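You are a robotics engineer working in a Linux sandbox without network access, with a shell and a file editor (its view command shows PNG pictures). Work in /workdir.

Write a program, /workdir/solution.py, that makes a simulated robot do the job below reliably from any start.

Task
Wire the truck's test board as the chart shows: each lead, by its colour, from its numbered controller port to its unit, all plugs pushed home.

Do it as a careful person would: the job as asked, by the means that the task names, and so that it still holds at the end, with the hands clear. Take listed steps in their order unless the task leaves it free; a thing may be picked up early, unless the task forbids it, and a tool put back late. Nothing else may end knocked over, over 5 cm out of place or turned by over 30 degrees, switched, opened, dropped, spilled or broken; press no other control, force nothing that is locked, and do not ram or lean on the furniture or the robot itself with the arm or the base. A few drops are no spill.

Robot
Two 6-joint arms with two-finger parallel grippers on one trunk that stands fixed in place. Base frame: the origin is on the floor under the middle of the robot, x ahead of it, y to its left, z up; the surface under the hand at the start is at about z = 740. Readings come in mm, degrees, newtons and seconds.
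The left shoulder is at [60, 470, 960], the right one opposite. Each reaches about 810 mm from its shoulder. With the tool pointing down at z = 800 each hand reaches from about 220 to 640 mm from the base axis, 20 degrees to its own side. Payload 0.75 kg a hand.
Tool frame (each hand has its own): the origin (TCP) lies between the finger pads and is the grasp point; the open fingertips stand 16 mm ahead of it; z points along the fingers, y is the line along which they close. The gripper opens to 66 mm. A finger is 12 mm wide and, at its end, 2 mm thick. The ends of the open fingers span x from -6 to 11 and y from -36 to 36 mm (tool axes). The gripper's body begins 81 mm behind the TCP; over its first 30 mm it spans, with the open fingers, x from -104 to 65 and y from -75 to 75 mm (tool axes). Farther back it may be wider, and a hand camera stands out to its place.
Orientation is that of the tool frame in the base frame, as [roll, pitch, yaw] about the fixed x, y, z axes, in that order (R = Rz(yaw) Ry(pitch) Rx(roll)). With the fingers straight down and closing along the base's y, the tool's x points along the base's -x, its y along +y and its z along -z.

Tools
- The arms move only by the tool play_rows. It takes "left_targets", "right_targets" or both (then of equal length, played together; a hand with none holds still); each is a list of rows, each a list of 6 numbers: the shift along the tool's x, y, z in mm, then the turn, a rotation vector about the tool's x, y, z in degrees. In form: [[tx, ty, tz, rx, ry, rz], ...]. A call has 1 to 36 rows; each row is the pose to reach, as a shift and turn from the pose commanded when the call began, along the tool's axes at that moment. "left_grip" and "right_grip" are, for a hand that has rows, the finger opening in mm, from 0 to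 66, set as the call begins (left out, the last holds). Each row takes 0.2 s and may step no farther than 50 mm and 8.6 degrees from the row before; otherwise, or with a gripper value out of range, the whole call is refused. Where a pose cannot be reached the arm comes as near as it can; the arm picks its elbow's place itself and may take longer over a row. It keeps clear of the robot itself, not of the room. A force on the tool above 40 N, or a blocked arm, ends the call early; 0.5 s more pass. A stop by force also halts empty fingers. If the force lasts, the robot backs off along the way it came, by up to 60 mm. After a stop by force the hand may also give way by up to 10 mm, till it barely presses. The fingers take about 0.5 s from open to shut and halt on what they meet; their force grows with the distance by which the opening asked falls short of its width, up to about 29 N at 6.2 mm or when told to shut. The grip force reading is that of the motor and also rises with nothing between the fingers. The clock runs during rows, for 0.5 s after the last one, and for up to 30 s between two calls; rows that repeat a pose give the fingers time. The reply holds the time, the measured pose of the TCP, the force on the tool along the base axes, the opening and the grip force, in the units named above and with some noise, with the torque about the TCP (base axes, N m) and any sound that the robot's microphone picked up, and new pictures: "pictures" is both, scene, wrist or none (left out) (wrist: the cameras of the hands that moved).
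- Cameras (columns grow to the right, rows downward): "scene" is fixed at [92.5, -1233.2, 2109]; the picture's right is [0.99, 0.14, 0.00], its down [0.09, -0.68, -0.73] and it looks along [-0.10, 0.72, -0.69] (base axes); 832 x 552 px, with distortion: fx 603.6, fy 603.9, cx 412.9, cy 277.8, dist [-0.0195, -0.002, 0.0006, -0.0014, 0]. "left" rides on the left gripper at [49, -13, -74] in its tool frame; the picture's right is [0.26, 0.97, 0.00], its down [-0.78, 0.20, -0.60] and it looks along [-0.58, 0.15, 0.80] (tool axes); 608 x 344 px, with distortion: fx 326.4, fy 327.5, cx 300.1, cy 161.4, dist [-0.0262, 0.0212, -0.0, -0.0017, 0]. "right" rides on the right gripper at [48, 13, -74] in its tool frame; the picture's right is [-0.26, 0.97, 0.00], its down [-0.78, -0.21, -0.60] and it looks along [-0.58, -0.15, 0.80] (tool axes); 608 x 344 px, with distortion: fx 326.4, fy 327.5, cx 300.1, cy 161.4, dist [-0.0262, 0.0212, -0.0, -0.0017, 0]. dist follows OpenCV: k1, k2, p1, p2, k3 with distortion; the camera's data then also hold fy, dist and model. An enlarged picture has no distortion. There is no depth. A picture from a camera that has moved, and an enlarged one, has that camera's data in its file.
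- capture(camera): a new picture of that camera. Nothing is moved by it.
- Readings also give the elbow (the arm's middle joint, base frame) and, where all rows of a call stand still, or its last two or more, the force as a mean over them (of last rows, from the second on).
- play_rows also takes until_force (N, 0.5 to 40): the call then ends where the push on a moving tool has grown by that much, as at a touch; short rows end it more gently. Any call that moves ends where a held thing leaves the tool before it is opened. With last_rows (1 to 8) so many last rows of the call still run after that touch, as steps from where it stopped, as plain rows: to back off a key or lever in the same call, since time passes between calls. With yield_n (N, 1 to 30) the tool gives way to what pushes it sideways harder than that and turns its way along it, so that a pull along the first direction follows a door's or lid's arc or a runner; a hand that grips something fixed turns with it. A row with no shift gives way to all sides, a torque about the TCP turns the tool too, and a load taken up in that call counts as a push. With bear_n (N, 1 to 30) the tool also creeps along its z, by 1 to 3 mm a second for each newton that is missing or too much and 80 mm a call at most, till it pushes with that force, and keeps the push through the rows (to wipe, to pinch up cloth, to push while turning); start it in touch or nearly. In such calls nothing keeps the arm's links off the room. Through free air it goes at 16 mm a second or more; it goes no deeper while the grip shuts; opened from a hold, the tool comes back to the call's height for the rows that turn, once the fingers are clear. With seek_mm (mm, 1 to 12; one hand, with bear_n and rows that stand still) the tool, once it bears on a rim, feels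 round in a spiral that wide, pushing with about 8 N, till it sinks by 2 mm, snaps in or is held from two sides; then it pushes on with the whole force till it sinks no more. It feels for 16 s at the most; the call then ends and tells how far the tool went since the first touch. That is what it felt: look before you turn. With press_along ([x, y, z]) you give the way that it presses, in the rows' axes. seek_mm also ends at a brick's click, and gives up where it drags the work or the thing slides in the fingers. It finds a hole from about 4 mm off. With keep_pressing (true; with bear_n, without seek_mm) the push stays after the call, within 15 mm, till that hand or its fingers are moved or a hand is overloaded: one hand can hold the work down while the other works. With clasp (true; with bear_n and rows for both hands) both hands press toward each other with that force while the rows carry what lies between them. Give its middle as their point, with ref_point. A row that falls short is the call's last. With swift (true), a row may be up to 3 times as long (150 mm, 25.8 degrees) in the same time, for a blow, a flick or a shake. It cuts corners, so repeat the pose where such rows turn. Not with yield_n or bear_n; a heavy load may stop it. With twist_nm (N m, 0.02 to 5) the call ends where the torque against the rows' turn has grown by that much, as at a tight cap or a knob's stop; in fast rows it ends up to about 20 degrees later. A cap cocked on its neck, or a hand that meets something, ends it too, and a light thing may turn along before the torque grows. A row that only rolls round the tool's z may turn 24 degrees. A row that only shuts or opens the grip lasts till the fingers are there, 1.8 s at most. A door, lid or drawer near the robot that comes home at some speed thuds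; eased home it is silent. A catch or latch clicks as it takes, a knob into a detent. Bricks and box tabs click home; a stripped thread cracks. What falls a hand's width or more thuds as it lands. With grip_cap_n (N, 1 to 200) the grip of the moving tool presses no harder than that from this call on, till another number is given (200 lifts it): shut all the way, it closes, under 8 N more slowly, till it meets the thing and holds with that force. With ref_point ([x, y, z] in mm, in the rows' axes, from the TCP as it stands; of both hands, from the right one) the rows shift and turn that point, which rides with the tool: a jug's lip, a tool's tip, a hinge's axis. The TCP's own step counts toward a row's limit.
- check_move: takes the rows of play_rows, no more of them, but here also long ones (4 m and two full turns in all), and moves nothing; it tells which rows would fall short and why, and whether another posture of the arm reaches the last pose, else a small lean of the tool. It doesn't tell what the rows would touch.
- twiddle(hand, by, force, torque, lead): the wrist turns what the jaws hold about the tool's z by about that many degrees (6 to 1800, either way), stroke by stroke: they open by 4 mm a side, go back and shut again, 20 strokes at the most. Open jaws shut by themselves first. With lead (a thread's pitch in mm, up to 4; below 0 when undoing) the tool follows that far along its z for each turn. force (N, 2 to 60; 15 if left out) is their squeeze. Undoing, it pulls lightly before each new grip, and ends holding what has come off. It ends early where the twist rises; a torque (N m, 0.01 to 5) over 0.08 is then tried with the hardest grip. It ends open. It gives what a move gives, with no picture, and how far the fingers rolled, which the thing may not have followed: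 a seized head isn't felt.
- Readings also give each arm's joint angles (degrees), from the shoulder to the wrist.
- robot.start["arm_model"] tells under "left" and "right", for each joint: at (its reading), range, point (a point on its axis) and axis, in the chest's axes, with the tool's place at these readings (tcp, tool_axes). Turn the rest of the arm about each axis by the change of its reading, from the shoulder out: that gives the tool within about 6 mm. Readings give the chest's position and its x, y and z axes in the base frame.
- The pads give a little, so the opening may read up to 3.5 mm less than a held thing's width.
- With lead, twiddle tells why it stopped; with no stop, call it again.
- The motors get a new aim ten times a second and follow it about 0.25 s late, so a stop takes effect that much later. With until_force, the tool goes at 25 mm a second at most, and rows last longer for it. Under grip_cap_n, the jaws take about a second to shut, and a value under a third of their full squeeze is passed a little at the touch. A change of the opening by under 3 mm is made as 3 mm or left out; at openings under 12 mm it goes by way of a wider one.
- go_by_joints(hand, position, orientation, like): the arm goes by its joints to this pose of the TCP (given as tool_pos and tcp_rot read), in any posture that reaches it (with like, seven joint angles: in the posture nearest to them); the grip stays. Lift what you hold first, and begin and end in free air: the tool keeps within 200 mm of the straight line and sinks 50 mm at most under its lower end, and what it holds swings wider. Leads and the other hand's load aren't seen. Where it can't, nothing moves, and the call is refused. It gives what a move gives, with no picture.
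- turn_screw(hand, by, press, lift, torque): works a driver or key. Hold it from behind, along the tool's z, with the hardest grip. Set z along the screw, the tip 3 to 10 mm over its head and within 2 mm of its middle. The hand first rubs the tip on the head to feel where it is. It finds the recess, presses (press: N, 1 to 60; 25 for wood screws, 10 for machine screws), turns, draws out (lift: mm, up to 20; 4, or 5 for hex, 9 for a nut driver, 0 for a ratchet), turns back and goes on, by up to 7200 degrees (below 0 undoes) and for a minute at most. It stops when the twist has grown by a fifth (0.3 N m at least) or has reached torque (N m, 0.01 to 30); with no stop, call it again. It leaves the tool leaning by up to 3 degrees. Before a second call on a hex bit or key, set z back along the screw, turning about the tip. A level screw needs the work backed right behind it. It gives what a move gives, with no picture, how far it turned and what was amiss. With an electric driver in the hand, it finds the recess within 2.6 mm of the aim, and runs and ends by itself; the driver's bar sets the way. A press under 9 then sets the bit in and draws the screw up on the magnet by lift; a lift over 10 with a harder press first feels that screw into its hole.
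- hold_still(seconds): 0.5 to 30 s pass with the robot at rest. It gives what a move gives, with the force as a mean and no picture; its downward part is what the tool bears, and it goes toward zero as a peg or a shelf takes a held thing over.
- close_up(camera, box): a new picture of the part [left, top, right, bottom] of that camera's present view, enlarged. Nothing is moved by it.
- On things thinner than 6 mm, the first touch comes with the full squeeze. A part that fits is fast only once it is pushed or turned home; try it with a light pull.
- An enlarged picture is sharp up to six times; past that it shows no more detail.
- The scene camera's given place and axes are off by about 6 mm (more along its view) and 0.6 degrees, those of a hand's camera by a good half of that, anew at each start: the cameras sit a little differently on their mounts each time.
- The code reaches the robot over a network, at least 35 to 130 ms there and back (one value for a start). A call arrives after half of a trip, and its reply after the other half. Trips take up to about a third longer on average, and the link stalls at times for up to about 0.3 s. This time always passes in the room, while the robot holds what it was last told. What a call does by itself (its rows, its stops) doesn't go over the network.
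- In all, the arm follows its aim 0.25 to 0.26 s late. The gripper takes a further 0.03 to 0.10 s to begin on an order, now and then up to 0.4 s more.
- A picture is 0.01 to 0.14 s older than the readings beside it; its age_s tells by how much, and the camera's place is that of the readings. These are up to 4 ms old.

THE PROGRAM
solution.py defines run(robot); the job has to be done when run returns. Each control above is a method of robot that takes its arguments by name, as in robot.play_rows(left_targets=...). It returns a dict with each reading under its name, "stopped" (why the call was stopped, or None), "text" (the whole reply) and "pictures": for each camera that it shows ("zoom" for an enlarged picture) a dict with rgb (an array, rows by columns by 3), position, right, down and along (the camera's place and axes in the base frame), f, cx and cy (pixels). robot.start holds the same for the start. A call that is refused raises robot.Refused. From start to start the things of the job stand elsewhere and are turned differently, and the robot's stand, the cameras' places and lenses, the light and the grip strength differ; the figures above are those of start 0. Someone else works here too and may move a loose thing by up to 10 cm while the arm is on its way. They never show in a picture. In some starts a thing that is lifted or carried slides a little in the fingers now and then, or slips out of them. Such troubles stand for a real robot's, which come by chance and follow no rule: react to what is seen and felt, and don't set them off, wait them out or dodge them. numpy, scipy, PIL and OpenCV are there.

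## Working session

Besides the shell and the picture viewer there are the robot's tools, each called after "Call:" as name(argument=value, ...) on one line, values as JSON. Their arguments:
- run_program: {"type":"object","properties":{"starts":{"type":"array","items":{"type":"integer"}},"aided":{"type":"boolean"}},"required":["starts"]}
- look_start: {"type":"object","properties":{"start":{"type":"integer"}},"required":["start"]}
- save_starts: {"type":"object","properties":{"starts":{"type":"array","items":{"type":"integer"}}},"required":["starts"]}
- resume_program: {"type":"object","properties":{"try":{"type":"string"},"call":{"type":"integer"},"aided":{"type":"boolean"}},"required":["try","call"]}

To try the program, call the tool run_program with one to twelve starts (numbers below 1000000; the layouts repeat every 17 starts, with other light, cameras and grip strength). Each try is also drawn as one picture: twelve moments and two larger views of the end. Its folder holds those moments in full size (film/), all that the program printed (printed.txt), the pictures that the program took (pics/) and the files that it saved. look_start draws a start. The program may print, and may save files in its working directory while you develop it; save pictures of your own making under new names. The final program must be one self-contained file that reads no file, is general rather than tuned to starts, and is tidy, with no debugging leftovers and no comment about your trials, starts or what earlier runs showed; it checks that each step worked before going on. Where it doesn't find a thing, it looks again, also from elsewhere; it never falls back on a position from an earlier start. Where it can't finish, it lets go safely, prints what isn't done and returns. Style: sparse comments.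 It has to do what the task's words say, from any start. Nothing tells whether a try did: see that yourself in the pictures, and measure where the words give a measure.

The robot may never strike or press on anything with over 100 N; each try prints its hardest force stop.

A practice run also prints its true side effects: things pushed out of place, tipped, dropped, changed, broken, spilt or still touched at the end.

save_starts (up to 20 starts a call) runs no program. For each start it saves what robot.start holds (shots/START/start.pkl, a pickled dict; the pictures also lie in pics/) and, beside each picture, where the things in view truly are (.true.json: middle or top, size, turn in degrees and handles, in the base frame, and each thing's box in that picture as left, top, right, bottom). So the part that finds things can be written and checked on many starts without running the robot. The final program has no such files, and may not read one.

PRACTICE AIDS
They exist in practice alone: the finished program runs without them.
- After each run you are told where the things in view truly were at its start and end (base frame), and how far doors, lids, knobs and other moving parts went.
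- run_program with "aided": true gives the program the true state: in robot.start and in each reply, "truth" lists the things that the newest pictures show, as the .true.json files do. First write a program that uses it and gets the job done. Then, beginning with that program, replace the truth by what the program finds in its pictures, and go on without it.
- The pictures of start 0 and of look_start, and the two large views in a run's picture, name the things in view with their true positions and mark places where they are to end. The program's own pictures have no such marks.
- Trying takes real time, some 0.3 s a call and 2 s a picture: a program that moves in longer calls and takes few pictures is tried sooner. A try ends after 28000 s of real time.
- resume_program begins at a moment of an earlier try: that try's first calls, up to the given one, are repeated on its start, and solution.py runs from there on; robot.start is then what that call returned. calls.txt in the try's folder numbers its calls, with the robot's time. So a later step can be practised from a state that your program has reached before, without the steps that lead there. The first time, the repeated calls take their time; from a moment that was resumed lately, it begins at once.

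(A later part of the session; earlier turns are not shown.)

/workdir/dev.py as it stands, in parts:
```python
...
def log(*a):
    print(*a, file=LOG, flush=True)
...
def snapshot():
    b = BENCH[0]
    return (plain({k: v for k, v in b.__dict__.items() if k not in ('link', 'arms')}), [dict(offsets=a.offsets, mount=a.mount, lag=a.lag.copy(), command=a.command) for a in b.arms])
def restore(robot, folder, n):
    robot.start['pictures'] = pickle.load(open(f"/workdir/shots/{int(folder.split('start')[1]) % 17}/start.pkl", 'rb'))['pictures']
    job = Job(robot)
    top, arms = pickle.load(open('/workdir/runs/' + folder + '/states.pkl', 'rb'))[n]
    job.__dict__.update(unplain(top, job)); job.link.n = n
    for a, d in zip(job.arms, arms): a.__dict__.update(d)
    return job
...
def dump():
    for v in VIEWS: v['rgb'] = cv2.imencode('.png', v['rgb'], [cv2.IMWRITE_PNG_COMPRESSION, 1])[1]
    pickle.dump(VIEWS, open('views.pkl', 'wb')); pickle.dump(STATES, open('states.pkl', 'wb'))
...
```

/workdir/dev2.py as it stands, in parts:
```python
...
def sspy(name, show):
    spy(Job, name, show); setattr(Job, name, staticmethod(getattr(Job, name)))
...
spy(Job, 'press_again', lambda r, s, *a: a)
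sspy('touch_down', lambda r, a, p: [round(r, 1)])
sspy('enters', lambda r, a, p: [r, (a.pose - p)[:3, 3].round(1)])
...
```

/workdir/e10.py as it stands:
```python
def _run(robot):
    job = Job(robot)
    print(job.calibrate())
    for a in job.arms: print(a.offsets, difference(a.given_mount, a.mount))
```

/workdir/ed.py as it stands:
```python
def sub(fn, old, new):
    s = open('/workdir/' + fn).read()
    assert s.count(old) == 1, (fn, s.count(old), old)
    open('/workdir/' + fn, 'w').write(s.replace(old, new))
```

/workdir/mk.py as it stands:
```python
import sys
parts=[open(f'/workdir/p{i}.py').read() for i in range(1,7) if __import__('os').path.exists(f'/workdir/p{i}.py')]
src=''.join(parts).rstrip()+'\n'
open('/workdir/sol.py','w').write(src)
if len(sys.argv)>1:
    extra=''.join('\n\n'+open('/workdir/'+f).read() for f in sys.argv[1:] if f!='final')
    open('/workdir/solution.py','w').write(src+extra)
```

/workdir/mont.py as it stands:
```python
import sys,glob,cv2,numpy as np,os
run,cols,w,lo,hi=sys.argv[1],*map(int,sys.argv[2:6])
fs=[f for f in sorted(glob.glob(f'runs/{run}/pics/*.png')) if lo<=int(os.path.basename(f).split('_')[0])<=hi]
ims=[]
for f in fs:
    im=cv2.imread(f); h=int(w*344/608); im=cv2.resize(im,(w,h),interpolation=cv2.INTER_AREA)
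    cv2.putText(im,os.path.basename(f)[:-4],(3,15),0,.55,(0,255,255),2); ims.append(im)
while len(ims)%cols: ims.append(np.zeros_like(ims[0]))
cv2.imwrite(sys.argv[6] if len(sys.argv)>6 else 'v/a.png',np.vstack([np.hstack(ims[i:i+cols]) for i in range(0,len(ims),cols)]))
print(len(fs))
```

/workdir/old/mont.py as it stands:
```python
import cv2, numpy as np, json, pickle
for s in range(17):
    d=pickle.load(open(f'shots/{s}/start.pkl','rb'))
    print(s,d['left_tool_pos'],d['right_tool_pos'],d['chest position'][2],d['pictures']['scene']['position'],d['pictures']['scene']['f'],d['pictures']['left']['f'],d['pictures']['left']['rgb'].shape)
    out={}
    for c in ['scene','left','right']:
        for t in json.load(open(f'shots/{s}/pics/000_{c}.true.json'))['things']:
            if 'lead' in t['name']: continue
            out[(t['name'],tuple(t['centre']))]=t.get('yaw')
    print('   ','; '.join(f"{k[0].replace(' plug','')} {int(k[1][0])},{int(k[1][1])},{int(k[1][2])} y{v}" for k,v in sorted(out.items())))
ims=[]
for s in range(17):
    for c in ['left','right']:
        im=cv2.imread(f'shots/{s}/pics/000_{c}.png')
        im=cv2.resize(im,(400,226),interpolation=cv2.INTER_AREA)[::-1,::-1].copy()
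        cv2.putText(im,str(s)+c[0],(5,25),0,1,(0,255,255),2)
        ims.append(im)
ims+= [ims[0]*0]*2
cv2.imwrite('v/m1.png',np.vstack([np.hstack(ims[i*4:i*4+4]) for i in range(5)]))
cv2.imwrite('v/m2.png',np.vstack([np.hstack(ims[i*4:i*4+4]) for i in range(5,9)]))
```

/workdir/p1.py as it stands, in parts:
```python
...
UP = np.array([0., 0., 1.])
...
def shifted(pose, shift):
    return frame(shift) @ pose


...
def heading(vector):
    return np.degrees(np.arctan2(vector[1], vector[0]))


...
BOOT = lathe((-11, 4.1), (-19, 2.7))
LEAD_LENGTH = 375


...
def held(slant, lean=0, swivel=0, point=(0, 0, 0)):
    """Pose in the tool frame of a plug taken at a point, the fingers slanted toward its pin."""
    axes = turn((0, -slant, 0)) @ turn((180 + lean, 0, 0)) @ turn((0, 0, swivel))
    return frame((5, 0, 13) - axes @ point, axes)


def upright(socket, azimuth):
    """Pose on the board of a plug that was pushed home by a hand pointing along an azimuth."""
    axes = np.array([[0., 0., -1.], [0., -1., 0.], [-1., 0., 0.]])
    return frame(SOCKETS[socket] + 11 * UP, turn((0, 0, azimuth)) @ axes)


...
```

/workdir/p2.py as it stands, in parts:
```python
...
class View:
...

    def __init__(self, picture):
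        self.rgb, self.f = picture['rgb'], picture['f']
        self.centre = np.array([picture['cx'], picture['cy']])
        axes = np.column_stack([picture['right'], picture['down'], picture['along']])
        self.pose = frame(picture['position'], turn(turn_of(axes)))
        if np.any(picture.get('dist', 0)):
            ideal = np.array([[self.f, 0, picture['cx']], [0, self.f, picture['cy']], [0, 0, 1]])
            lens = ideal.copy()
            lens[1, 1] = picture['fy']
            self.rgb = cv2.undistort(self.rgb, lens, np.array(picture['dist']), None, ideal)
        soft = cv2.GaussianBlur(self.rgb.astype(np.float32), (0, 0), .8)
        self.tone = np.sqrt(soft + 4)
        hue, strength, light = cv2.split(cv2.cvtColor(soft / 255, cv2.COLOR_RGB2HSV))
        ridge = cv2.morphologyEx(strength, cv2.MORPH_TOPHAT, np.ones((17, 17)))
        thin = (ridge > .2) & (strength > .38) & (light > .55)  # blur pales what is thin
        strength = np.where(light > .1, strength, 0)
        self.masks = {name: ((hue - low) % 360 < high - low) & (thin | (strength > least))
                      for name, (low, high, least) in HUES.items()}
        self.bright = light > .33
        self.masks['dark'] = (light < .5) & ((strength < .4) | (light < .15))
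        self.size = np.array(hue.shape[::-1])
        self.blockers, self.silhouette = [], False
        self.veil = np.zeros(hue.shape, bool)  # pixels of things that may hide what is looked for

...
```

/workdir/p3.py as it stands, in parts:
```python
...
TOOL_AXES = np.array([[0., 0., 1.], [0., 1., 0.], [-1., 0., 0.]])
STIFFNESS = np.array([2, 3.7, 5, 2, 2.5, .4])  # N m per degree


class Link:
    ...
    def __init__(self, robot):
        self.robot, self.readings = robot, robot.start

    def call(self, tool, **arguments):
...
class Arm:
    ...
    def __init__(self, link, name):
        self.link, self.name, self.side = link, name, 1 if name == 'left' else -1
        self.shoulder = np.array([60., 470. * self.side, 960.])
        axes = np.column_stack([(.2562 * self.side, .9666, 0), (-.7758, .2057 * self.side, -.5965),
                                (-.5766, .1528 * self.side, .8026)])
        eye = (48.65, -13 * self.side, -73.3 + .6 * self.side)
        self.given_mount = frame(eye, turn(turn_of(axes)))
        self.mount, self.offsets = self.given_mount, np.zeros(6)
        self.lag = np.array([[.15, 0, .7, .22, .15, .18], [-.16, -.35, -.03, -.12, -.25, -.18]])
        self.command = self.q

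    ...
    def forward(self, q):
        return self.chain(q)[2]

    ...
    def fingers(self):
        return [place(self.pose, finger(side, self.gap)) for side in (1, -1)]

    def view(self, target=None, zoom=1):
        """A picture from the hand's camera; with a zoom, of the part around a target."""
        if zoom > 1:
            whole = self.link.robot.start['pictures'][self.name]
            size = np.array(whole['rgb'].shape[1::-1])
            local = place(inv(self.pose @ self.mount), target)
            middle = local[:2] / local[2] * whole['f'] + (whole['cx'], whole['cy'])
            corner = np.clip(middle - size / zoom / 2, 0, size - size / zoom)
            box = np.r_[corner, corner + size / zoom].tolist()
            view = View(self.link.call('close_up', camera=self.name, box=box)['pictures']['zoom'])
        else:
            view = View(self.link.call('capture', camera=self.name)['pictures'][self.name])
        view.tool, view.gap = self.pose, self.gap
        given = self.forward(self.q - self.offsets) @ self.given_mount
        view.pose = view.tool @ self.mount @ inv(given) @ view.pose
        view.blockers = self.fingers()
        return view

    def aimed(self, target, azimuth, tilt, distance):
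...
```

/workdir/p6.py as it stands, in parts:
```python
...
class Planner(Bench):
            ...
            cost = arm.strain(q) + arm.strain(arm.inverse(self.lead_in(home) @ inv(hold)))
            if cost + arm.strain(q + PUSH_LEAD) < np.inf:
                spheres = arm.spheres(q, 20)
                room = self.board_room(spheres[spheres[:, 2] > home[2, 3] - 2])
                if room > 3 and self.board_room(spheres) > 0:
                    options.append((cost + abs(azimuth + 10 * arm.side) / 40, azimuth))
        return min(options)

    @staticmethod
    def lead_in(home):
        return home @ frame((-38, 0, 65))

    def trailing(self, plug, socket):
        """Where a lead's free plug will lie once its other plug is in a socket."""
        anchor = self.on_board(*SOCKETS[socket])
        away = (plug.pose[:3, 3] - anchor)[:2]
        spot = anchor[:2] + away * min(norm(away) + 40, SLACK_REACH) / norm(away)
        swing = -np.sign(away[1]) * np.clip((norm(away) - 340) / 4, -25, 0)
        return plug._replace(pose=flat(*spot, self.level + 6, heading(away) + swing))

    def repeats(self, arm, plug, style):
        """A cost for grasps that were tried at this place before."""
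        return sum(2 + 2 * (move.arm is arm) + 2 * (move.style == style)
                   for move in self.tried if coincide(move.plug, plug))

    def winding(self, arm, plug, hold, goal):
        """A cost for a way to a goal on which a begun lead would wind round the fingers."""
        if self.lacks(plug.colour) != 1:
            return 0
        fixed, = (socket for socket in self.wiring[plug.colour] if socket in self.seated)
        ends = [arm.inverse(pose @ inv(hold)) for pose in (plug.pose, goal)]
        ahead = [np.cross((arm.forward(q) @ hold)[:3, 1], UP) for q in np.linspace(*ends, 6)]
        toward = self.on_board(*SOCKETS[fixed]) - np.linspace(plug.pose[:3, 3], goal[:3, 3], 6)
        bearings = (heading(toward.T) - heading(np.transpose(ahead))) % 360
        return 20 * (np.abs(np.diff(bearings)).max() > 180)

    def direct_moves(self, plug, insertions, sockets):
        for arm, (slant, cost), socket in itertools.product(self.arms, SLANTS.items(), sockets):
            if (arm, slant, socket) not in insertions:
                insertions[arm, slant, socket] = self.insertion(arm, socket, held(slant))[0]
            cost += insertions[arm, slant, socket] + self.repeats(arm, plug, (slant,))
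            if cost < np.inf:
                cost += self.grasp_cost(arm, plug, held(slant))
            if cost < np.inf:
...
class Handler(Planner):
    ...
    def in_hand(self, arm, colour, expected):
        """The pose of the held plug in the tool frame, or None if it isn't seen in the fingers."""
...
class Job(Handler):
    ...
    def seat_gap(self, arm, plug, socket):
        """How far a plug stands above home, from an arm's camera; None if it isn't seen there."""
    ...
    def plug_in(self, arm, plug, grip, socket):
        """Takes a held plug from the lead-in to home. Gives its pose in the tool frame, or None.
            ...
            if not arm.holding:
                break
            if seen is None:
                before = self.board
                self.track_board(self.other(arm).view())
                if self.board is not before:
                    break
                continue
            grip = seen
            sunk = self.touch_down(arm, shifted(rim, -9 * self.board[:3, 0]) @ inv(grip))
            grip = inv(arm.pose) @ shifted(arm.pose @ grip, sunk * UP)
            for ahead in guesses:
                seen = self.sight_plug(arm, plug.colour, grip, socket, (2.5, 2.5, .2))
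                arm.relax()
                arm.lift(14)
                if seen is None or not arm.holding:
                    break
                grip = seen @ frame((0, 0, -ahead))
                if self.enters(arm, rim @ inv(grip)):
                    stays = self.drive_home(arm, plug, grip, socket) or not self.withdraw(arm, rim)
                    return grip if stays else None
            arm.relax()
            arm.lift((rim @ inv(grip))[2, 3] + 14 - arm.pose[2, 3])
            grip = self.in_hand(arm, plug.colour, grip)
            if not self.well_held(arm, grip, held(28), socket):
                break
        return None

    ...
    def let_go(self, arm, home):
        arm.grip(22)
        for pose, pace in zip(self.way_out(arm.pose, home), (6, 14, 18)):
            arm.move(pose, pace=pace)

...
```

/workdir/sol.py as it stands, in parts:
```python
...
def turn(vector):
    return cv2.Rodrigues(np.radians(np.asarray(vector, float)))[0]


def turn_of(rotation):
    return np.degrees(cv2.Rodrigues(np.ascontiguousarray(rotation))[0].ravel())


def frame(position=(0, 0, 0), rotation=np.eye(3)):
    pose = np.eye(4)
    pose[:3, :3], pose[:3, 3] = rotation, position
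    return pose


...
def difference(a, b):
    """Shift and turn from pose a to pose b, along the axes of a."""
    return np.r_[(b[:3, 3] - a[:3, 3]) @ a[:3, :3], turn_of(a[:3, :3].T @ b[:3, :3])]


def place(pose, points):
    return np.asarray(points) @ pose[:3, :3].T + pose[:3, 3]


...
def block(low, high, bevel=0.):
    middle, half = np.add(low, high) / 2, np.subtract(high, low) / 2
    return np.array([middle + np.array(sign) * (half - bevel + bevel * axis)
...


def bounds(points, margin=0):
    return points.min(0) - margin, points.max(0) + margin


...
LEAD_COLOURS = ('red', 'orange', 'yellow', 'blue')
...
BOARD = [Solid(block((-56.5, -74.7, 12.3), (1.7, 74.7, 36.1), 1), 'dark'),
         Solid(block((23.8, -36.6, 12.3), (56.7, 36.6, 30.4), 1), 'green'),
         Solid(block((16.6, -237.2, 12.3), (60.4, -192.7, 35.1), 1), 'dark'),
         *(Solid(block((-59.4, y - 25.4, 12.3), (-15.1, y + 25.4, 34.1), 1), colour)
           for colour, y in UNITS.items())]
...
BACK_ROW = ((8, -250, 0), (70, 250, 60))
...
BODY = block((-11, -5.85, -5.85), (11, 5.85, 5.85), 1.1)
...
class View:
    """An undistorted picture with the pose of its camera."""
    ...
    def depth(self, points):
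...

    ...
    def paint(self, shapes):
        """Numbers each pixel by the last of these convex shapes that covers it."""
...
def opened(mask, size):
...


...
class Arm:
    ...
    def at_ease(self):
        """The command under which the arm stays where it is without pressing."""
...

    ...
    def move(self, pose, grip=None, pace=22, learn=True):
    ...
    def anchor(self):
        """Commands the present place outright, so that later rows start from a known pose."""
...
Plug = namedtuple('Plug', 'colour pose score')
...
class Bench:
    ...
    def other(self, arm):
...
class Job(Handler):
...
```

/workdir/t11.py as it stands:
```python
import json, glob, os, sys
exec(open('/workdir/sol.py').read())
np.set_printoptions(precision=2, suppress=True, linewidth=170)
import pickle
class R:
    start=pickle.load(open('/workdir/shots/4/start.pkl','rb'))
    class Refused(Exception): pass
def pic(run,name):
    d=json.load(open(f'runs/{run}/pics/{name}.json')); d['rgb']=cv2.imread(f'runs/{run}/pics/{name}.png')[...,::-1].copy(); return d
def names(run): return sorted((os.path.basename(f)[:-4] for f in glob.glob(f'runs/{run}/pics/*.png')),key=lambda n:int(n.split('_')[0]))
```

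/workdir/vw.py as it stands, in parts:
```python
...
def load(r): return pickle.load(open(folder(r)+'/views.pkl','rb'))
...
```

```bash
cd /workdir && cat > t13.py <<'EOF'
exec(open('/workdir/t11.py').read())
from multiprocessing import Pool
job=Job(R())
def one(f):
    try: VS=pickle.load(open(f,'rb'))
    except Exception: return []
    out=[]
    for arm in job.arms:
        vs=[v for v in VS if v['arm']==arm.name]
        if len(vs)<10: continue
        res=np.array([difference(v['tool']@v['mount'],v['pose']) for v in vs])
        out.append((f.split('/')[1],arm.name,res.mean(0),res.std(0),difference(arm.given_mount,vs[-1]['mount']),vs[0]['f']))
    return out
if __name__=='__main__':
    fs=sorted(glob.glob('runs/02[579]*/views.pkl')+glob.glob('runs/03[136]*/views.pkl')+glob.glob('runs/04[24]*/views.pkl'))
    with Pool(4) as p: out=sum(p.map(one,fs),[])
    res=np.array([o[2] for o in out]); m=np.array([o[4] for o in out])
    print(len(out),'res mean',res.mean(0),'std',res.std(0),'within',np.mean([o[3] for o in out],0)); print('mount mean',m.mean(0),'std',m.std(0))
    print('corr',[round(np.corrcoef(res[:,i],m[:,i])[0,1],2) for i in range(6)])
    for o in sorted(out,key=lambda o:-norm(o[2][:3]))[:14]: print(o[0],o[1],o[2],o[4],o[5])
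EOF
python t13.py
```

```text
156 res mean [-0.    0.12  0.25 -0.02 -0.   -0.  ] std [0.25 0.18 0.84 0.03 0.04 0.04] within [0.29 0.38 0.34 0.05 0.05 0.04]
mount mean [ 0.07 -0.06 -1.85 -0.12  0.1   0.  ] std [2.08 2.02 4.39 0.2  0.23 0.22]
corr [np.float64(0.03), np.float64(-0.11), np.float64(-0.29), np.float64(0.07), np.float64(0.08), np.float64(-0.24)]
044_start139 right [ 0.04  0.09  8.23 -0.02 -0.03 -0.07] [-6.13 -0.32 -9.11  0.21  0.35  0.  ] 326.4
036_start74 right [-0.64 -0.1   4.46 -0.04 -0.03 -0.07] [ 1.17 -1.18 -8.94 -0.04  0.21  0.38] 326.4
033_start80 right [ 0.25  0.17  3.87 -0.01 -0.01  0.06] [-0.18 -2.06 -8.87  0.5   0.3   0.13] 326.4
029_start47 left [ 0.15  0.29  2.83 -0.02 -0.02 -0.03] [ 0.37 -0.67 -9.83  0.08  0.08 -0.05] 326.4
025_start24 left [ 0.07  0.07  1.22 -0.02  0.    0.03] [ 0.21  4.25 -9.62 -0.18  0.08 -0.15] 326.4
029_start45 right [ 0.39  0.06  0.94  0.02  0.06 -0.06] [ 3.85 -0.78 -9.38  0.02  0.36  0.06] 326.4
033_start73 right [-0.14 -0.17  0.91 -0.01  0.03 -0.01] [ 0.53  1.8  -8.97  0.15  0.06  0.15] 326.4
025_start18 right [-0.33  0.56  0.5  -0.02 -0.01  0.02] [ 1.29  1.64  3.7  -0.1   0.12  0.19] 326.4
042_start86 right [-0.6   0.17  0.24 -0.05 -0.07  0.02] [1.28 0.89 6.3  0.1  0.28 0.04] 326.4
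031_start57 right [-0.61  0.1   0.23 -0.06  0.   -0.01] [-0.77 -1.84  1.36 -0.17  0.06  0.12] 326.4
033_start66 right [-0.4   0.32  0.39  0.   -0.02 -0.04] [-2.1  -0.27 -6.98 -0.1   0.18  0.25] 326.4
029_start38 right [-0.14  0.45  0.44  0.07 -0.01 -0.06] [-1.85  1.29 -0.84  0.09  0.04 -0.02] 326.4
036_start88 right [-0.45  0.25  0.34 -0.02 -0.06 -0.03] [-2.58  1.44  1.64  0.05  0.48  0.41] 326.4
029_start46 right [-0.13  0.47  0.36  0.02  0.06 -0.06] [-2.4  -2.28 -3.77 -0.37 -0.1   0.28] 326.4
```

```bash
cd /workdir && cat > t14.py <<'EOF'
exec(open('/workdir/t11.py').read())
from multiprocessing import Pool
job=Job(R())
def mkview(v):
    rgb=cv2.imdecode(v['rgb'],1); P=v['pose']
    w=View(dict(rgb=rgb,f=v['f'],cx=v['centre'][0],cy=v['centre'][1],right=P[:3,0],down=P[:3,1],along=P[:3,2],position=P[:3,3]))
    w.blockers=v['blockers']; return w
def chroma(px):
    px=px.astype(float)+.5
    return np.r_[np.median(px[:,0]/px[:,1]),np.median(px[:,2]/px[:,1]),np.median(px[:,1])]
def one(f):
    try: VS=pickle.load(open(f,'rb'))
    except Exception: return []
    out=[]
    for arm in job.arms:
        vs=[v for v in VS if v['arm']==arm.name]
        if len(vs)<10: continue
        soft=lambda w: cv2.GaussianBlur(w.rgb.astype(np.float32),(0,0),2)
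        w=mkview(vs[0]); s=soft(w)
        whole=chroma(s.reshape(-1,3)); fing=chroma(s[w.paint(w.blockers)>0])
        allw=chroma(np.vstack([soft(mkview(v)).reshape(-1,3)[::7] for v in vs[:12:2]]))
        px=[]; board=vs[11]['board'] if len(vs)>11 else vs[-1]['board']
        for v in vs[4:12:2]:
            w=mkview(v); c=w.paint([place(board,block((-73,-255,12.3),(73,255,12.31)))]+[place(board,block(*bounds(b.points,6))) for b in BOARD]+[place(board,block(*BACK_ROW))]+w.blockers)
            px.append(soft(w)[c==1])
        plate=chroma(np.vstack(px))
        hues={c:[] for c in LEAD_COLOURS}
        for v in vs:
            for d in v.get('draw',[]):
                if len(d[0])==2 and d[3]>.7 and d[0][0][1] in hues and v['f']>400:
                    w=mkview(v) if not hues[d[0][0][1]] or len(hues[d[0][0][1]])<6 else None
                    if w is None: continue
                    c=w.paint([place(d[1],BODY*.7)]+w.blockers)
                    if (c==1).sum()>100: hues[d[0][0][1]].append(np.median(w.rgb[c==1],0))
                    break
        out.append((f.split('/')[1],arm.name,whole,fing,allw,plate,{c:np.median(h,0) for c,h in hues.items() if h}))
    return out
if __name__=='__main__':
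    fs=sorted(glob.glob('runs/02[579]*/views.pkl')+glob.glob('runs/03[136]*/views.pkl')+glob.glob('runs/04[24]*/views.pkl'))
    with Pool(4) as p: out=sum(p.map(one,fs),[])
    pickle.dump(out,open('t14.pkl','wb'))
    for i,n in enumerate(['whole','fing','allw','plate'],2):
        a=np.array([o[i] for o in out]); print(n,np.percentile(a,[0,5,50,95,100],axis=0).T.round(2).tolist())
    for o in sorted(out,key=lambda o:-abs(np.log(o[5][0]/o[5][1])))[:8]: print(o[:6])
    def hs(c): 
        h=cv2.cvtColor(np.float32(c/255)[None,None],cv2.COLOR_RGB2HSV)[0,0]; return (h[0]+30)%360-30,h[1],h[2]
    for col in LEAD_COLOURS:
        for i,n in ((None,'raw'),(2,'whole'),(3,'fing'),(4,'allw'),(5,'plate')):
            a=np.array([hs(o[6][col]/(np.array([o[i][0],1,o[i][1]]) if i else 1)) for o in out if col in o[6]])
            print(col,n,len(a),'hue',np.percentile(a[:,0],[0,5,50,95,100]).round(1),'sd',a[:,0].std().round(2),'sat',np.percentile(a[:,1],[0,50,100]),'val',np.percentile(a[:,2],[0,50,100]))
EOF
python t14.py
```

```text
whole [[0.69, 0.98, 1.04, 1.1, 1.14], [0.88, 0.89, 0.95, 1.01, 1.18], [76.47, 91.33, 113.98, 142.24, 158.9]]
fing [[0.68, 0.99, 1.07, 1.16, 1.2], [0.82, 0.86, 0.92, 1.0, 1.18], [19.63, 24.91, 37.81, 54.78, 76.01]]
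allw [[0.69, 0.96, 1.02, 1.09, 1.13], [0.89, 0.91, 0.96, 1.02, 1.18], [77.82, 89.6, 108.46, 133.78, 152.11]]
plate [[0.73, 0.98, 1.03, 1.09, 1.14], [0.87, 0.9, 0.94, 1.0, 1.15], [101.38, 122.98, 155.99, 201.16, 211.9]]
('044_start98', 'left', array([  0.69,   1.18, 106.65]), array([ 0.68,  1.18, 31.55]), array([  0.69,   1.18, 107.89]), array([  0.73,   1.15, 166.41]))
('027_start36', 'right', array([  1.14,   0.9 , 110.04]), array([ 1.18,  0.88, 48.36]), array([  1.13,   0.92, 110.39]), array([  1.14,   0.9 , 158.57]))
('033_start71', 'right', array([  1.13,   0.88, 118.02]), array([ 1.2 ,  0.82, 37.3 ]), array([  1.12,   0.89, 109.42]), array([  1.12,   0.89, 188.82]))
('029_start45', 'right', array([  1.09,   0.92, 115.03]), array([ 1.1 ,  0.93, 54.73]), array([  1.09,   0.92, 106.67]), array([  1.11,   0.91, 163.17]))
('042_start85', 'left', array([  1.06,   0.88, 131.82]), array([ 1.09,  0.84, 36.97]), array([  1.04,   0.89, 123.77]), array([  1.06,   0.87, 192.29]))
('042_start86', 'left', array([  1.09,   0.89, 117.98]), array([ 1.11,  0.87, 34.63]), array([  1.06,   0.9 , 115.32]), array([  1.08,   0.89, 174.1 ]))
('025_start21', 'right', array([  1.09,   0.89, 114.  ]), array([ 1.11,  0.87, 35.14]), array([ 1.08,  0.91, 98.7 ]), array([  1.08,   0.89, 156.67]))
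('036_start70', 'right', array([  1.1 ,   0.88, 112.47]), array([ 1.14,  0.84, 47.04]), array([  1.09,   0.89, 109.09]), array([  1.08,   0.89, 167.05]))
red raw 152 hue [ 0.   1.2  2.4  3.5 12. ] sd 1.41 sat [0.06 0.8  0.84] val [0.14 0.65 0.94]
red whole 152 hue [-3.   0.3  1.6  2.1  4.9] sd 0.87 sat [0.04 0.78 0.82] val [0.14 0.63 0.92]
red fing 152 hue [-23.1  -0.5   1.    1.9 283.6] sd 23.04 sat [0.02 0.76 0.81] val [0.13 0.61 0.89]
red allw 152 hue [-1.6  0.8  1.8  2.3  6.1] sd 0.71 sat [0.06 0.79 0.83] val [0.14 0.64 0.92]
red plate 152 hue [-10.7   0.1   1.5   2.1 317.3] sd 25.58 sat [0.03 0.78 0.82] val [0.13 0.63 0.9 ]
orange raw 152 hue [13.6 23.  26.8 29.9 56.7] sd 3.82 sat [0.17 0.87 0.94] val [0.14 0.75 1.  ]
orange whole 152 hue [12.8 24.4 27.8 30.4 61.5] sd 4.85 sat [0.06 0.86 0.93] val [0.13 0.73 1.02]
orange fing 152 hue [ 12.7  24.9  28.5  31.7 102.8] sd 7.74 sat [0.04 0.85 0.92] val [0.13 0.71 1.01]
orange allw 152 hue [13.1 24.  27.2 30.1 58.5] sd 4.29 sat [0.07 0.86 0.93] val [0.13 0.74 1.04]
orange plate 152 hue [12.9 24.2 27.7 30.2 78.8] sd 5.98 sat [0.06 0.86 0.93] val [0.13 0.72 1.01]
yellow raw 151 hue [35.  45.3 49.  58.8 84. ] sd 5.14 sat [0.06 0.84 0.95] val [0.09 0.65 1.  ]
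yellow whole 151 hue [47.8 48.5 51.4 66.9 80.1] sd 6.37 sat [0.07 0.83 0.94] val [0.08 0.62 0.96]
yellow fing 151 hue [ 48.8  49.9  53.   80.4 132.6] sd 11.2 sat [0.05 0.82 0.93] val [0.08 0.6  0.94]
yellow allw 151 hue [46.7 47.4 50.2 64.  70.9] sd 5.06 sat [0.08 0.83 0.94] val [0.09 0.63 0.96]
yellow plate 151 hue [ 47.5  48.4  51.1  68.  107. ] sd 7.86 sat [0.05 0.82 0.94] val [0.09 0.63 0.96]
blue raw 152 hue [ 24.  206.6 220.  226.7 233.3] sd 27.15 sat [0.05 0.73 0.8 ] val [0.11 0.53 0.92]
blue whole 152 hue [112.9 216.6 220.8 226.5 229.1] sd 10.4 sat [0.01 0.75 0.8 ] val [0.11 0.57 0.96]
blue fing 152 hue [194.4 215.6 221.4 226.3 228.4] sd 4.6 sat [0.07 0.77 0.81] val [0.12 0.59 0.98]
blue allw 152 hue [ 50.7 210.4 220.7 226.5 229.4] sd 19.47 sat [0.01 0.74 0.79] val [0.11 0.56 0.94]
blue plate 152 hue [191.1 218.5 221.  226.8 233.6] sd 5.27 sat [0.01 0.75 0.79] val [0.11 0.57 0.96]
```

```bash
cd /workdir && cat > t15.py <<'EOF'
exec(open('/workdir/t11.py').read())
from multiprocessing import Pool
out=pickle.load(open('t14.pkl','rb'))
def one(o):
    VS=pickle.load(open(f'runs/{o[0]}/views.pkl','rb'))
    v=[v for v in VS if v['arm']==o[1]][0]
    g=cv2.imdecode(v['rgb'],1)[...,1]
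    return np.percentile(g,[50,60,70,80,90]).tolist()+[g.mean()]
if __name__=='__main__':
    with Pool(4) as p: P=np.array(p.map(one,out))
    plate=np.array([o[5][2] for o in out]); print('plate log sd',np.log(plate).std())
    for i in range(6): r=np.log(plate/P[:,i]); print(i,np.median(P[:,i]),np.percentile(P[:,i],[0,100]),r.std().round(3),np.exp(np.percentile(r-np.median(r),[0,100])))
    d=np.array([o[2][:2]/o[5][:2] for o in out]); print(np.percentile(d,[0,5,50,95,100],axis=0).T)
EOF
python t15.py
```

```text
plate log sd 0.14540270273640712
0 112.0 [ 75. 158.] 0.107 [0.77 1.31]
1 127.0 [ 87. 169.] 0.095 [0.8  1.22]
2 140.5 [ 92. 190.] 0.105 [0.78 1.23]
3 157.0 [107. 211.] 0.121 [0.77 1.32]
4 182.0 [132. 250.] 0.105 [0.77 1.42]
5 104.77265338127295 [ 71.71 142.5 ] 0.109 [0.77 1.29]
[[0.95 0.98 1.   1.02 1.03]
 [0.98 0.99 1.   1.02 1.03]]
```

```bash
cd /workdir && cat > t15.py <<'EOF'
exec(open('/workdir/t11.py').read())
from multiprocessing import Pool
out=pickle.load(open('t14.pkl','rb'))
def one(o):
    VS=pickle.load(open(f'runs/{o[0]}/views.pkl','rb'))
    v=[v for v in VS if v['arm']==o[1]][0]
    g=cv2.imdecode(v['rgb'],1)
    return np.percentile(g,[50,60,70],axis=(0,1))
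if __name__=='__main__':
    with Pool(4) as p: P=np.array(p.map(one,out))
    for i in range(3):
        d=P[:,i,[0,2]]/P[:,i,[1]]/np.array([o[5][:2] for o in out]); print(np.percentile(d,[0,5,50,95,100],axis=0).T)
EOF
python t15.py
```

```text
[[0.95 0.97 0.99 1.02 1.03]
 [0.95 0.97 1.01 1.04 1.06]]
[[0.96 0.96 0.99 1.01 1.05]
 [0.96 0.99 1.02 1.04 1.04]]
[[0.96 0.96 0.98 1.02 1.05]
 [0.97 0.99 1.02 1.04 1.06]]
```

```bash
cd /workdir && python - <<'EOF'
from ed import sub
sub('p2.py', '''    def __init__(self, picture):
        self.rgb, self.f = picture['rgb'], picture['f']
        self.centre = np.array([picture['cx'], picture['cy']])
        axes = np.column_stack([picture['right'], picture['down'], picture['along']])
        self.pose = frame(picture['position'], turn(turn_of(axes)))
''', '''    def __init__(self, picture, pose, gains):
        self.rgb, self.pose = cv2.convertScaleAbs(picture['rgb'] * gains), pose
        self.f, self.centre = picture['f'], np.array([picture['cx'], picture['cy']])
''')
sub('p3.py', '''            view = View(self.link.call('close_up', camera=self.name, box=box)['pictures']['zoom'])
        else:
            view = View(self.link.call('capture', camera=self.name)['pictures'][self.name])
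        view.tool, view.gap = self.pose, self.gap
        given = self.forward(self.q - self.offsets) @ self.given_mount
        view.pose = view.tool @ self.mount @ inv(given) @ view.pose
        view.blockers = self.fingers()
        return view
''', '''            picture = self.link.call('close_up', camera=self.name, box=box)['pictures']['zoom']
        else:
            picture = self.link.call('capture', camera=self.name)['pictures'][self.name]
        if self.gains is None:  # the first look is at the bench, which is mostly grey
            self.gains = MID_GREY / np.percentile(picture['rgb'] + .5, 60, axis=(0, 1))
        view = View(picture, self.pose @ self.mount, self.gains)
        view.tool, view.gap, view.blockers = self.pose, self.gap, self.fingers()
        return view
''')
sub('p3.py', '''        self.mount, self.offsets = self.given_mount, np.zeros(6)
''', '''        self.mount, self.offsets, self.gains = self.given_mount, np.zeros(6), None
''')
sub('p3.py', '''STIFFNESS = np.array([2, 3.7, 5, 2, 2.5, .4])  # N m per degree
''', '''STIFFNESS = np.array([2, 3.7, 5, 2, 2.5, .4])  # N m per degree
MID_GREY = 127
''')
sub('dev.py', "command=a.command) for a in b.arms])", "command=a.command, gains=a.gains) for a in b.arms])")
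EOF
grep -n "View(" p?.py; python mk.py dev.py dev2.py e10.py; python mont.py 043_start100 2 900 472 501 v/a.png; grep -n "" runs/043_start100/calls.txt | sed -n 415,450p | cut -d: -f2 | tr '\n' ';'
```

```text
p3.py:142:        view = View(picture, self.pose @ self.mount, self.gains)
4
415 747.1 s close_up;416 748.7 s play_rows;417 748.8 s close_up;418 750.6 s play_rows;419 752.2 s play_rows;420 753.8 s play_rows;421 755.1 s play_rows;422 755.2 s close_up;423 757.2 s play_rows;424 764.1 s play_rows;425 764.1 s close_up;426 766.4 s play_rows;427 771.1 s play_rows;428 771.2 s close_up;429 773.0 s play_rows;430 774.5 s play_rows;431 776.1 s play_rows;432 776.2 s close_up;433 777.6 s play_rows;434 779.0 s play_rows;435 780.7 s play_rows;436 782.3 s play_rows;437 783.9 s play_rows;438 785.1 s play_rows;439 786.3 s play_rows;440 787.5 s play_rows;441 789.0 s play_rows;442 790.6 s play_rows;443 792.2 s play_rows;444 796.4 s play_rows;445 800.6 s play_rows;446 802.2 s play_rows;447 803.8 s play_rows;448 805.4 s play_rows;449 806.9 s play_rows;450 808.7 s play_rows;
```

View /workdir/v/a.png

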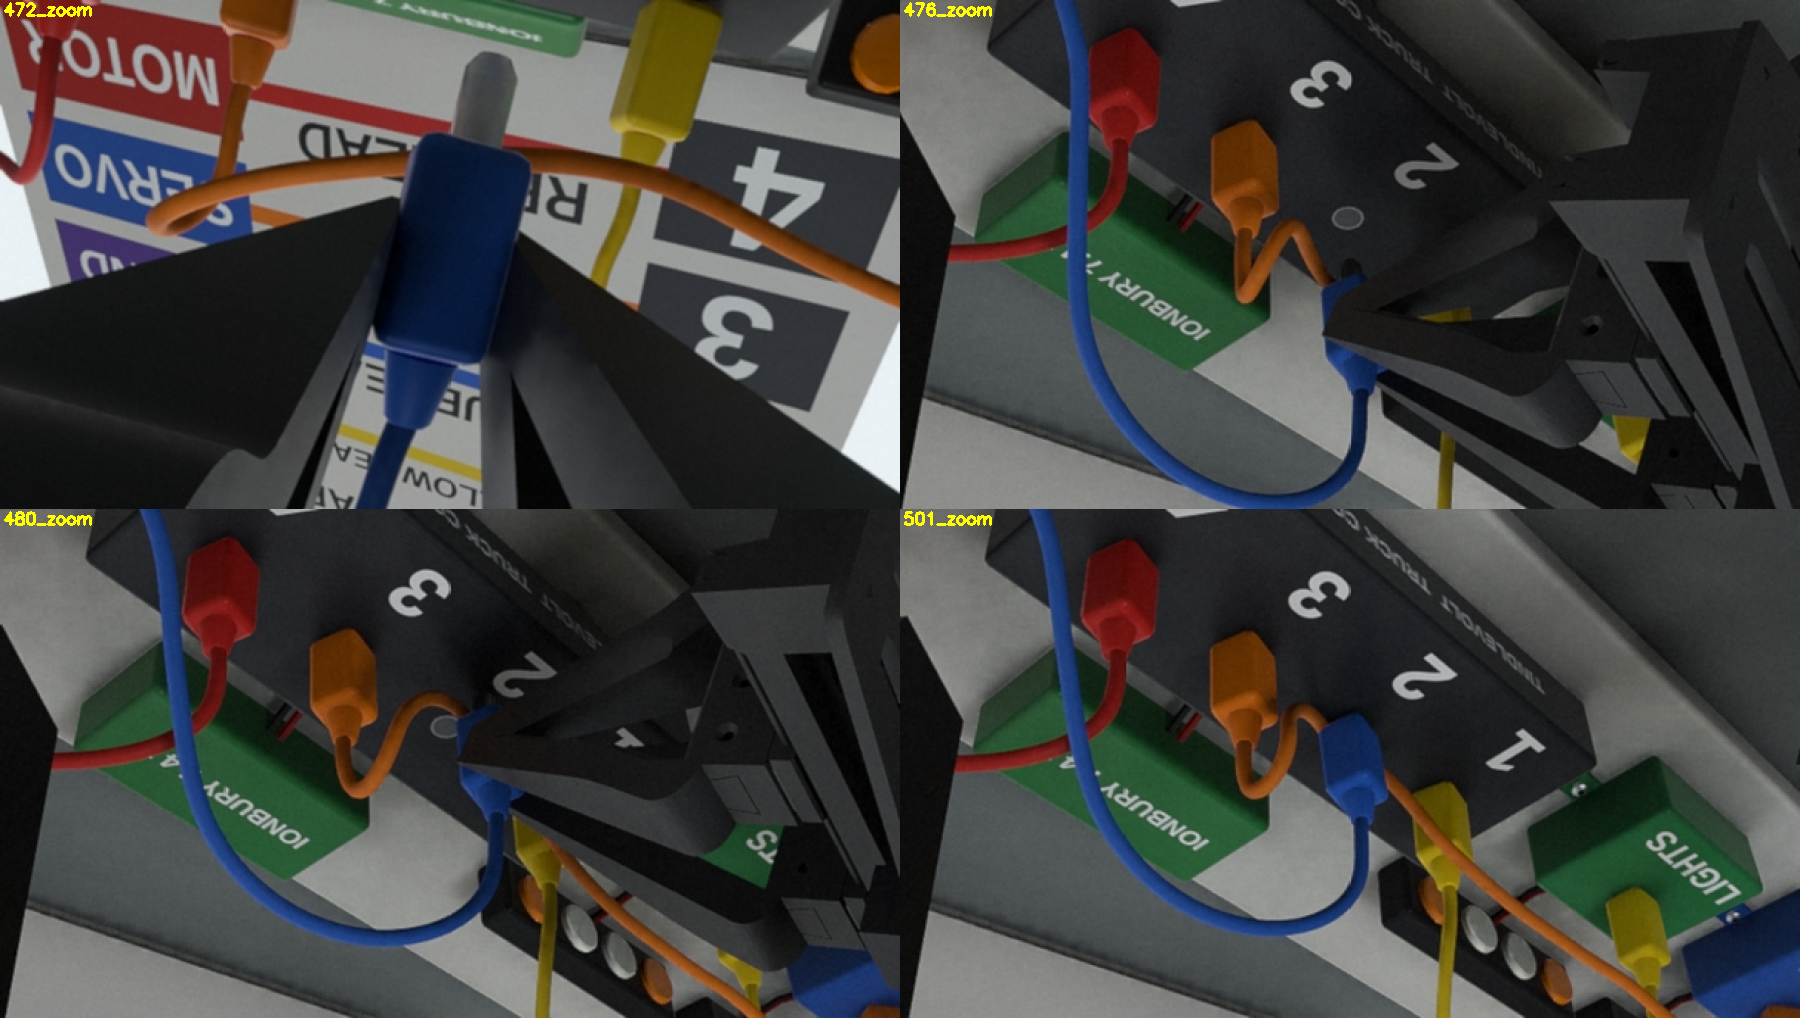

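Call:
run_program(starts=[100])

```text
start 100: the program ran to its end; ended at 82 s after 52 calls; force stops 0; side effects: none; picture: runs/045_start100/film.png
truly, at the start (base frame, mm): orange lead middle [334.0, 215.0, 743.0]; orange plug middle [349.0, 387.0, 746.0], turned -86.0 degrees; orange plug middle [316.0, 43.0, 746.0], turned -114.0 degrees; yellow lead middle [280.0, 140.0, 743.0]; yellow plug middle [271.0, 313.0, 746.0], turned -77.0 degrees; yellow plug middle [288.0, -32.0, 746.0], turned -106.0 degrees; red lead middle [382.0, 196.0, 743.0]; red plug middle [385.0, 369.0, 746.0], turned -67.0 degrees; red plug middle [377.0, 24.0, 746.0], turned -119.0 degrees; blue lead middle [360.0, 93.0, 743.0]; blue plug middle [350.0, 266.0, 746.0], turned -71.0 degrees; blue plug middle [367.0, -79.0, 746.0], turned -104.0 degrees; printed battery cover middle [380.0, 460.0, 749.0], turned -85.0 degrees; test board middle [494.0, 126.0, 768.0], turned -87.0 degrees; spares box right side middle [414.0, 537.0, 741.0], turned to -0.0 degrees (shut 90.0, open 0.0); spares box right back ear middle [502.0, 537.0, 741.0], turned to 0.0 degrees (shut 90.0, open 0.0)
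truly, at the end (base frame, mm): orange lead middle [334.0, 215.0, 743.0]; orange plug middle [349.0, 387.0, 746.0], turned -86.0 degrees; orange plug middle [316.0, 43.0, 746.0], turned -114.0 degrees; yellow lead middle [280.0, 140.0, 743.0]; yellow plug middle [271.0, 313.0, 746.0], turned -77.0 degrees; yellow plug middle [288.0, -32.0, 746.0], turned -106.0 degrees; red lead middle [382.0, 196.0, 743.0]; red plug middle [385.0, 369.0, 746.0], turned -67.0 degrees; red plug middle [377.0, 24.0, 746.0], turned -119.0 degrees; blue lead middle [360.0, 93.0, 743.0]; blue plug middle [350.0, 266.0, 746.0], turned -71.0 degrees; blue plug middle [367.0, -79.0, 746.0], turned -104.0 degrees; test board middle [494.0, 126.0, 768.0], turned -87.0 degrees; printed battery cover middle [380.0, 460.0, 749.0], turned -85.0 degrees; wiring chart middle [750.0, 119.0, 873.0], turned -74.0 degrees; spares box right front ear middle [325.0, 537.0, 741.0], turned to -0.0 degrees (shut 90.0, open 0.0)
truly, parts that move: spares box right side turns from 90 (shut) to 0 (open) degrees: -0 at the start, -0 to -0 on the way, -0 at the end; spares box right back ear turns from 90 (shut) to 0 (open) degrees: 0 at the start, 0 to 0 on the way, 0 at the end; spares box right front ear turns from 90 (shut) to 0 (open) degrees: -0 at the start, -0 to -0 on the way, -0 at the end; spares box front wall turns from 90 (shut) to 0 (open) degrees: -0 at the start, -0 to -0 on the way, -0 at the end
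True
[ 0.39  0.47 -0.61  1.6  -2.5  -0.85] [ 3.   -0.72  4.97 -0.16  0.12 -0.34]
[-0.33  0.22 -0.16 -1.33  0.53 -0.35] [-1.48 -2.95 -3.3   0.07  0.28  0.42]
0 seated 79s cpu 10s
```

```bash
cd /workdir && python - <<'EOF'
from ed import sub
sub('p1.py', '''LEAD_LENGTH = 375
''', '''UNDER_BODY = block((11, -6, -6), (22, 6, 6))
LEAD_LENGTH = 375
''')
sub('p6.py', '''    @staticmethod
    def enters(arm, rim):
        """Lowers the pin past the tool pose at which it would touch the rim. True if it sinks."""
        for height in (12, 6, 2.5, 2, 1.5):
            if height > 2 or norm((arm.pose - rim)[:2, 3]) > .8:
                arm.move(shifted(rim, height * UP), pace=max(2, height / 2.5))
        arm.move(shifted(rim, -1.3 * UP), pace=2, learn=False)
''', '''    @staticmethod
    def hover(arm, rim, heights):
        """Brings the pin down by steps to just over the tool pose at which it touches the rim."""
        for height in (*heights, 2, 1.5):
            if height > 2 or norm((arm.pose - rim)[:2, 3]) > .8:
                arm.move(shifted(rim, height * UP), pace=max(2, height / 2.5))

    @staticmethod
    def over_lead(arm, colour, grip, socket):
        """Whether another lead runs under the held plug, where it would be pinned."""
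        plug = arm.pose @ grip
        view = arm.view(place(plug, (16, 0, 0)), 1.8)
        scale = view.f / view.depth(plug[:3, 3])
        under = view.paint([place(plug, UNDER_BODY), place(plug, 1.1 * BODY)]) == 1
        leads = [view.masks[other] for other in LEAD_COLOURS if other not in (colour, socket)]
        return (under & opened(np.any(leads, axis=0), 1.8 * scale)).sum() > 8 * scale ** 2

    def sweep(self, arm, rim):
        """Comes at the socket anew, low and from the front, so that the body shoves leads back."""
        for back, height, pace in ((0, 45, 10), (26, 45, 10), (26, 5, 6), (0, 4.5, 4)):
            arm.move(shifted(rim, height * UP - back * self.board[:3, 0]), pace=pace)
        self.hover(arm, rim, (3.5, 2.5))

    @staticmethod
    def enters(arm, rim):
        """Lowers the hovering pin past the rim. True if it sinks."""
        arm.move(shifted(rim, -1.3 * UP), pace=2, learn=False)
''')
sub('p6.py', '''            grip = seen
            sunk =''', '''            as_held, grip = grip, seen
            sunk =''')
sub('p6.py', '''                if self.enters(arm, rim @ inv(grip)):
                    stays''', '''                self.hover(arm, rim @ inv(grip), (12, 6, 2.5))
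                if self.over_lead(arm, plug.colour, as_held, socket):
                    self.sweep(arm, rim @ inv(grip))
                if self.enters(arm, rim @ inv(grip)):
                    stays''')
sub('dev2.py', "sspy('touch_down',", "sspy('over_lead', lambda r, *a: [r])\nspy(Job, 'sweep', lambda r, s, a, p: [(a.pose - p)[:3, 3].round(1)])\nsspy('touch_down',")
EOF
cat > e11.py <<'EOF'
def _run(robot):
    S = pickle.load(open('/workdir/runs/045_start100/states.pkl', 'rb'))
    job = restore(robot, '045_start100', max(S))
    job.link.n = 425
    job.wiring = {'yellow': (1, 'green'), 'blue': (2, 'purple'), 'orange': (3, 'blue'), 'red': (4, 'red')}
    job.seated = {s: Plug(c, upright(s, -12), 1) for c, ss in job.wiring.items() if c != 'blue' for s in ss}
    for a in job.arms:
        a.command = a.at_ease(); a.anchor()
    arm = job.arms[0]
    grip = job.in_hand(arm, 'blue', held(28))
    azimuth = round(heading(-(inv(job.board) @ arm.pose @ grip)[:3, 2]) / 12) * 12
    plug = Plug('blue', upright(2, azimuth), 1)
    sweep = job.sweep
    def sweep2(a, rim):
        sweep(a, rim); job.over_lead(a, 'blue', grip, 2)
    job.sweep = sweep2
    g = job.plug_in(arm, plug, grip, 2)
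    job.let_go(arm, job.board @ plug.pose)
    job.seated[2] = plug
    print(azimuth, g is not None, job.seat_gap(job.other(arm), plug, 2))
    arm.view()
EOF
python mk.py dev.py dev2.py e11.py
```

```text
(no output)
```

Call:
resume_program(try="043_start100", call=425)

```text
start 100: the program crashed; ended at 807 s after 30 calls; force stops 0; side effects: none; picture: runs/046_start100/film.png
truly, at the start (base frame, mm): orange lead middle [334.0, 215.0, 743.0]; orange plug middle [349.0, 387.0, 746.0], turned -86.0 degrees; orange plug middle [316.0, 43.0, 746.0], turned -114.0 degrees; yellow lead middle [280.0, 140.0, 743.0]; yellow plug middle [271.0, 313.0, 746.0], turned -77.0 degrees; yellow plug middle [288.0, -32.0, 746.0], turned -106.0 degrees; red lead middle [382.0, 196.0, 743.0]; red plug middle [385.0, 369.0, 746.0], turned -67.0 degrees; red plug middle [377.0, 24.0, 746.0], turned -119.0 degrees; blue lead middle [360.0, 93.0, 743.0]; blue plug middle [350.0, 266.0, 746.0], turned -71.0 degrees; blue plug middle [367.0, -79.0, 746.0], turned -104.0 degrees; printed battery cover middle [380.0, 460.0, 749.0], turned -85.0 degrees; test board middle [494.0, 126.0, 768.0], turned -87.0 degrees; spares box right side middle [414.0, 537.0, 741.0], turned to -0.0 degrees (shut 90.0, open 0.0); spares box right back ear middle [502.0, 537.0, 741.0], turned to 0.0 degrees (shut 90.0, open 0.0)
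truly, at the end (base frame, mm): orange lead middle [467.0, 210.0, 814.0]; orange plug middle [477.0, 107.0, 787.0], turned -12.0 degrees; orange plug middle [456.0, 339.0, 784.0], turned -145.0 degrees; yellow lead middle [491.0, 243.0, 865.0]; yellow plug middle [460.0, 255.0, 784.0], turned 2.0 degrees; yellow plug middle [474.0, 179.0, 787.0], turned 168.0 degrees; red lead middle [500.0, -4.0, 830.0]; red plug middle [473.0, -6.0, 785.0], turned -12.0 degrees; red plug middle [479.0, 71.0, 787.0], turned -102.0 degrees; blue lead middle [450.0, 40.0, 798.0]; blue plug middle [475.0, 143.0, 787.0], turned -11.0 degrees; blue plug middle [361.0, -82.0, 746.0], turned -132.0 degrees; test board middle [494.0, 126.0, 768.0], turned -87.0 degrees; printed battery cover middle [380.0, 460.0, 749.0], turned -85.0 degrees; wiring chart middle [750.0, 119.0, 873.0], turned -74.0 degrees; spares box right front ear middle [325.0, 537.0, 741.0], turned to -0.0 degrees (shut 90.0, open 0.0)
truly, parts that move: spares box right side turns from 90 (shut) to 0 (open) degrees: -0 at the start, -0 to -0 on the way, -0 at the end; spares box right back ear turns from 90 (shut) to 0 (open) degrees: 0 at the start, 0 to 0 on the way, 0 at the end; spares box right front ear turns from 90 (shut) to 0 (open) degrees: -0 at the start, -0 to -0 on the way, -0 at the end; spares box wall top turns from 90 (shut) to 0 (open) degrees: -0 at the start, -0 to -0 on the way, -0 at the end
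-12 True -0.09220367168859411
Traceback (most recent call last):
  File "solution.py", line 1899, in run
    dump(); LOG.flush()
    ~~~~^^
  File "solution.py", line 1847, in dump
    pickle.dump(VIEWS, open('views.pkl', 'wb')); pickle.dump(STATES, open('states.pkl', 'wb'))
                                                 ~~~~~~~~~~~^^^^^^^^^^^^^^^^^^^^^^^^^^^^^^^^^^
AttributeError: Can't get local object '_run.<locals>.sweep2'
```

```bash
cd /workdir && cut -c1-150 runs/046_start100/log.txt | grep -v " press "; python mont.py 046_start100 3 600 1 9999 v/a.png
```

```text
[428 v0] in_hand [ 5.24  0.51 14.43] slant 25.9 gap 10.8 0.99/88 0.30/22 0.99/88
[429 v0] move True l [470. 136. 823.] err [-2.2  0.5 -7.6]
[430 v0] watch True [ 55.  26.  66.   2.  78. -10.]
[431 v1] sight_plug d [-2.3  1.3 -0.3] 0.3 tip [-3.8  1.7  6.3] 0.63/84 0.84/47 
[432 v1] move True l [463. 134. 814.] err [-0.9  2.3 -5.4]
[434 v1] touch_down 2.5
[435 v2] sight_plug d [-1.3 -2.2 -0. ] 0.2 tip [-11.4   0.4  -0.1] 0.64/98 0.82/50 
[437 v2] move True l [462. 136. 820.] err [-1.5  3.1 -6.8]
[438 v2] move True l [462. 136. 820.] err [ 0.1 -0.7 -2.9]
[439 v2] move True l [473. 137. 818.] err [-1.1  0.2 -3. ]
[440 v2] move True l [473. 137. 812.] err [ 0.4  1.5 -1.5]
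[441 v2] move True l [473. 137. 809.] err [ 0.4  0.1 -0.4]
[442 v3] over_lead False
[443 v3] move True l [473. 137. 805.] err [-0.7 -0.9  0.5]
[445 v3] enters True [-0.8 -0.3 -3.5]
  call 447 heard: snap
[449 v3] push True 21
[449 v3] plug_in True
[450 v3] grip 22 21.8 0.1
[451 v3] move True l [459. 138. 801.] err [ 0.1  0.6 -1.2]
[452 v3] move True l [412. 147. 823.] err [ 0.6  0.5 -1. ]
[453 v3] move True l [373. 154. 853.] err [-0.2  1.8 -0.9]
[454 v4] seat_gap -0.1 0.67/184 0.89/94 0.89/94 0.90/94 0.84/88 
7
```

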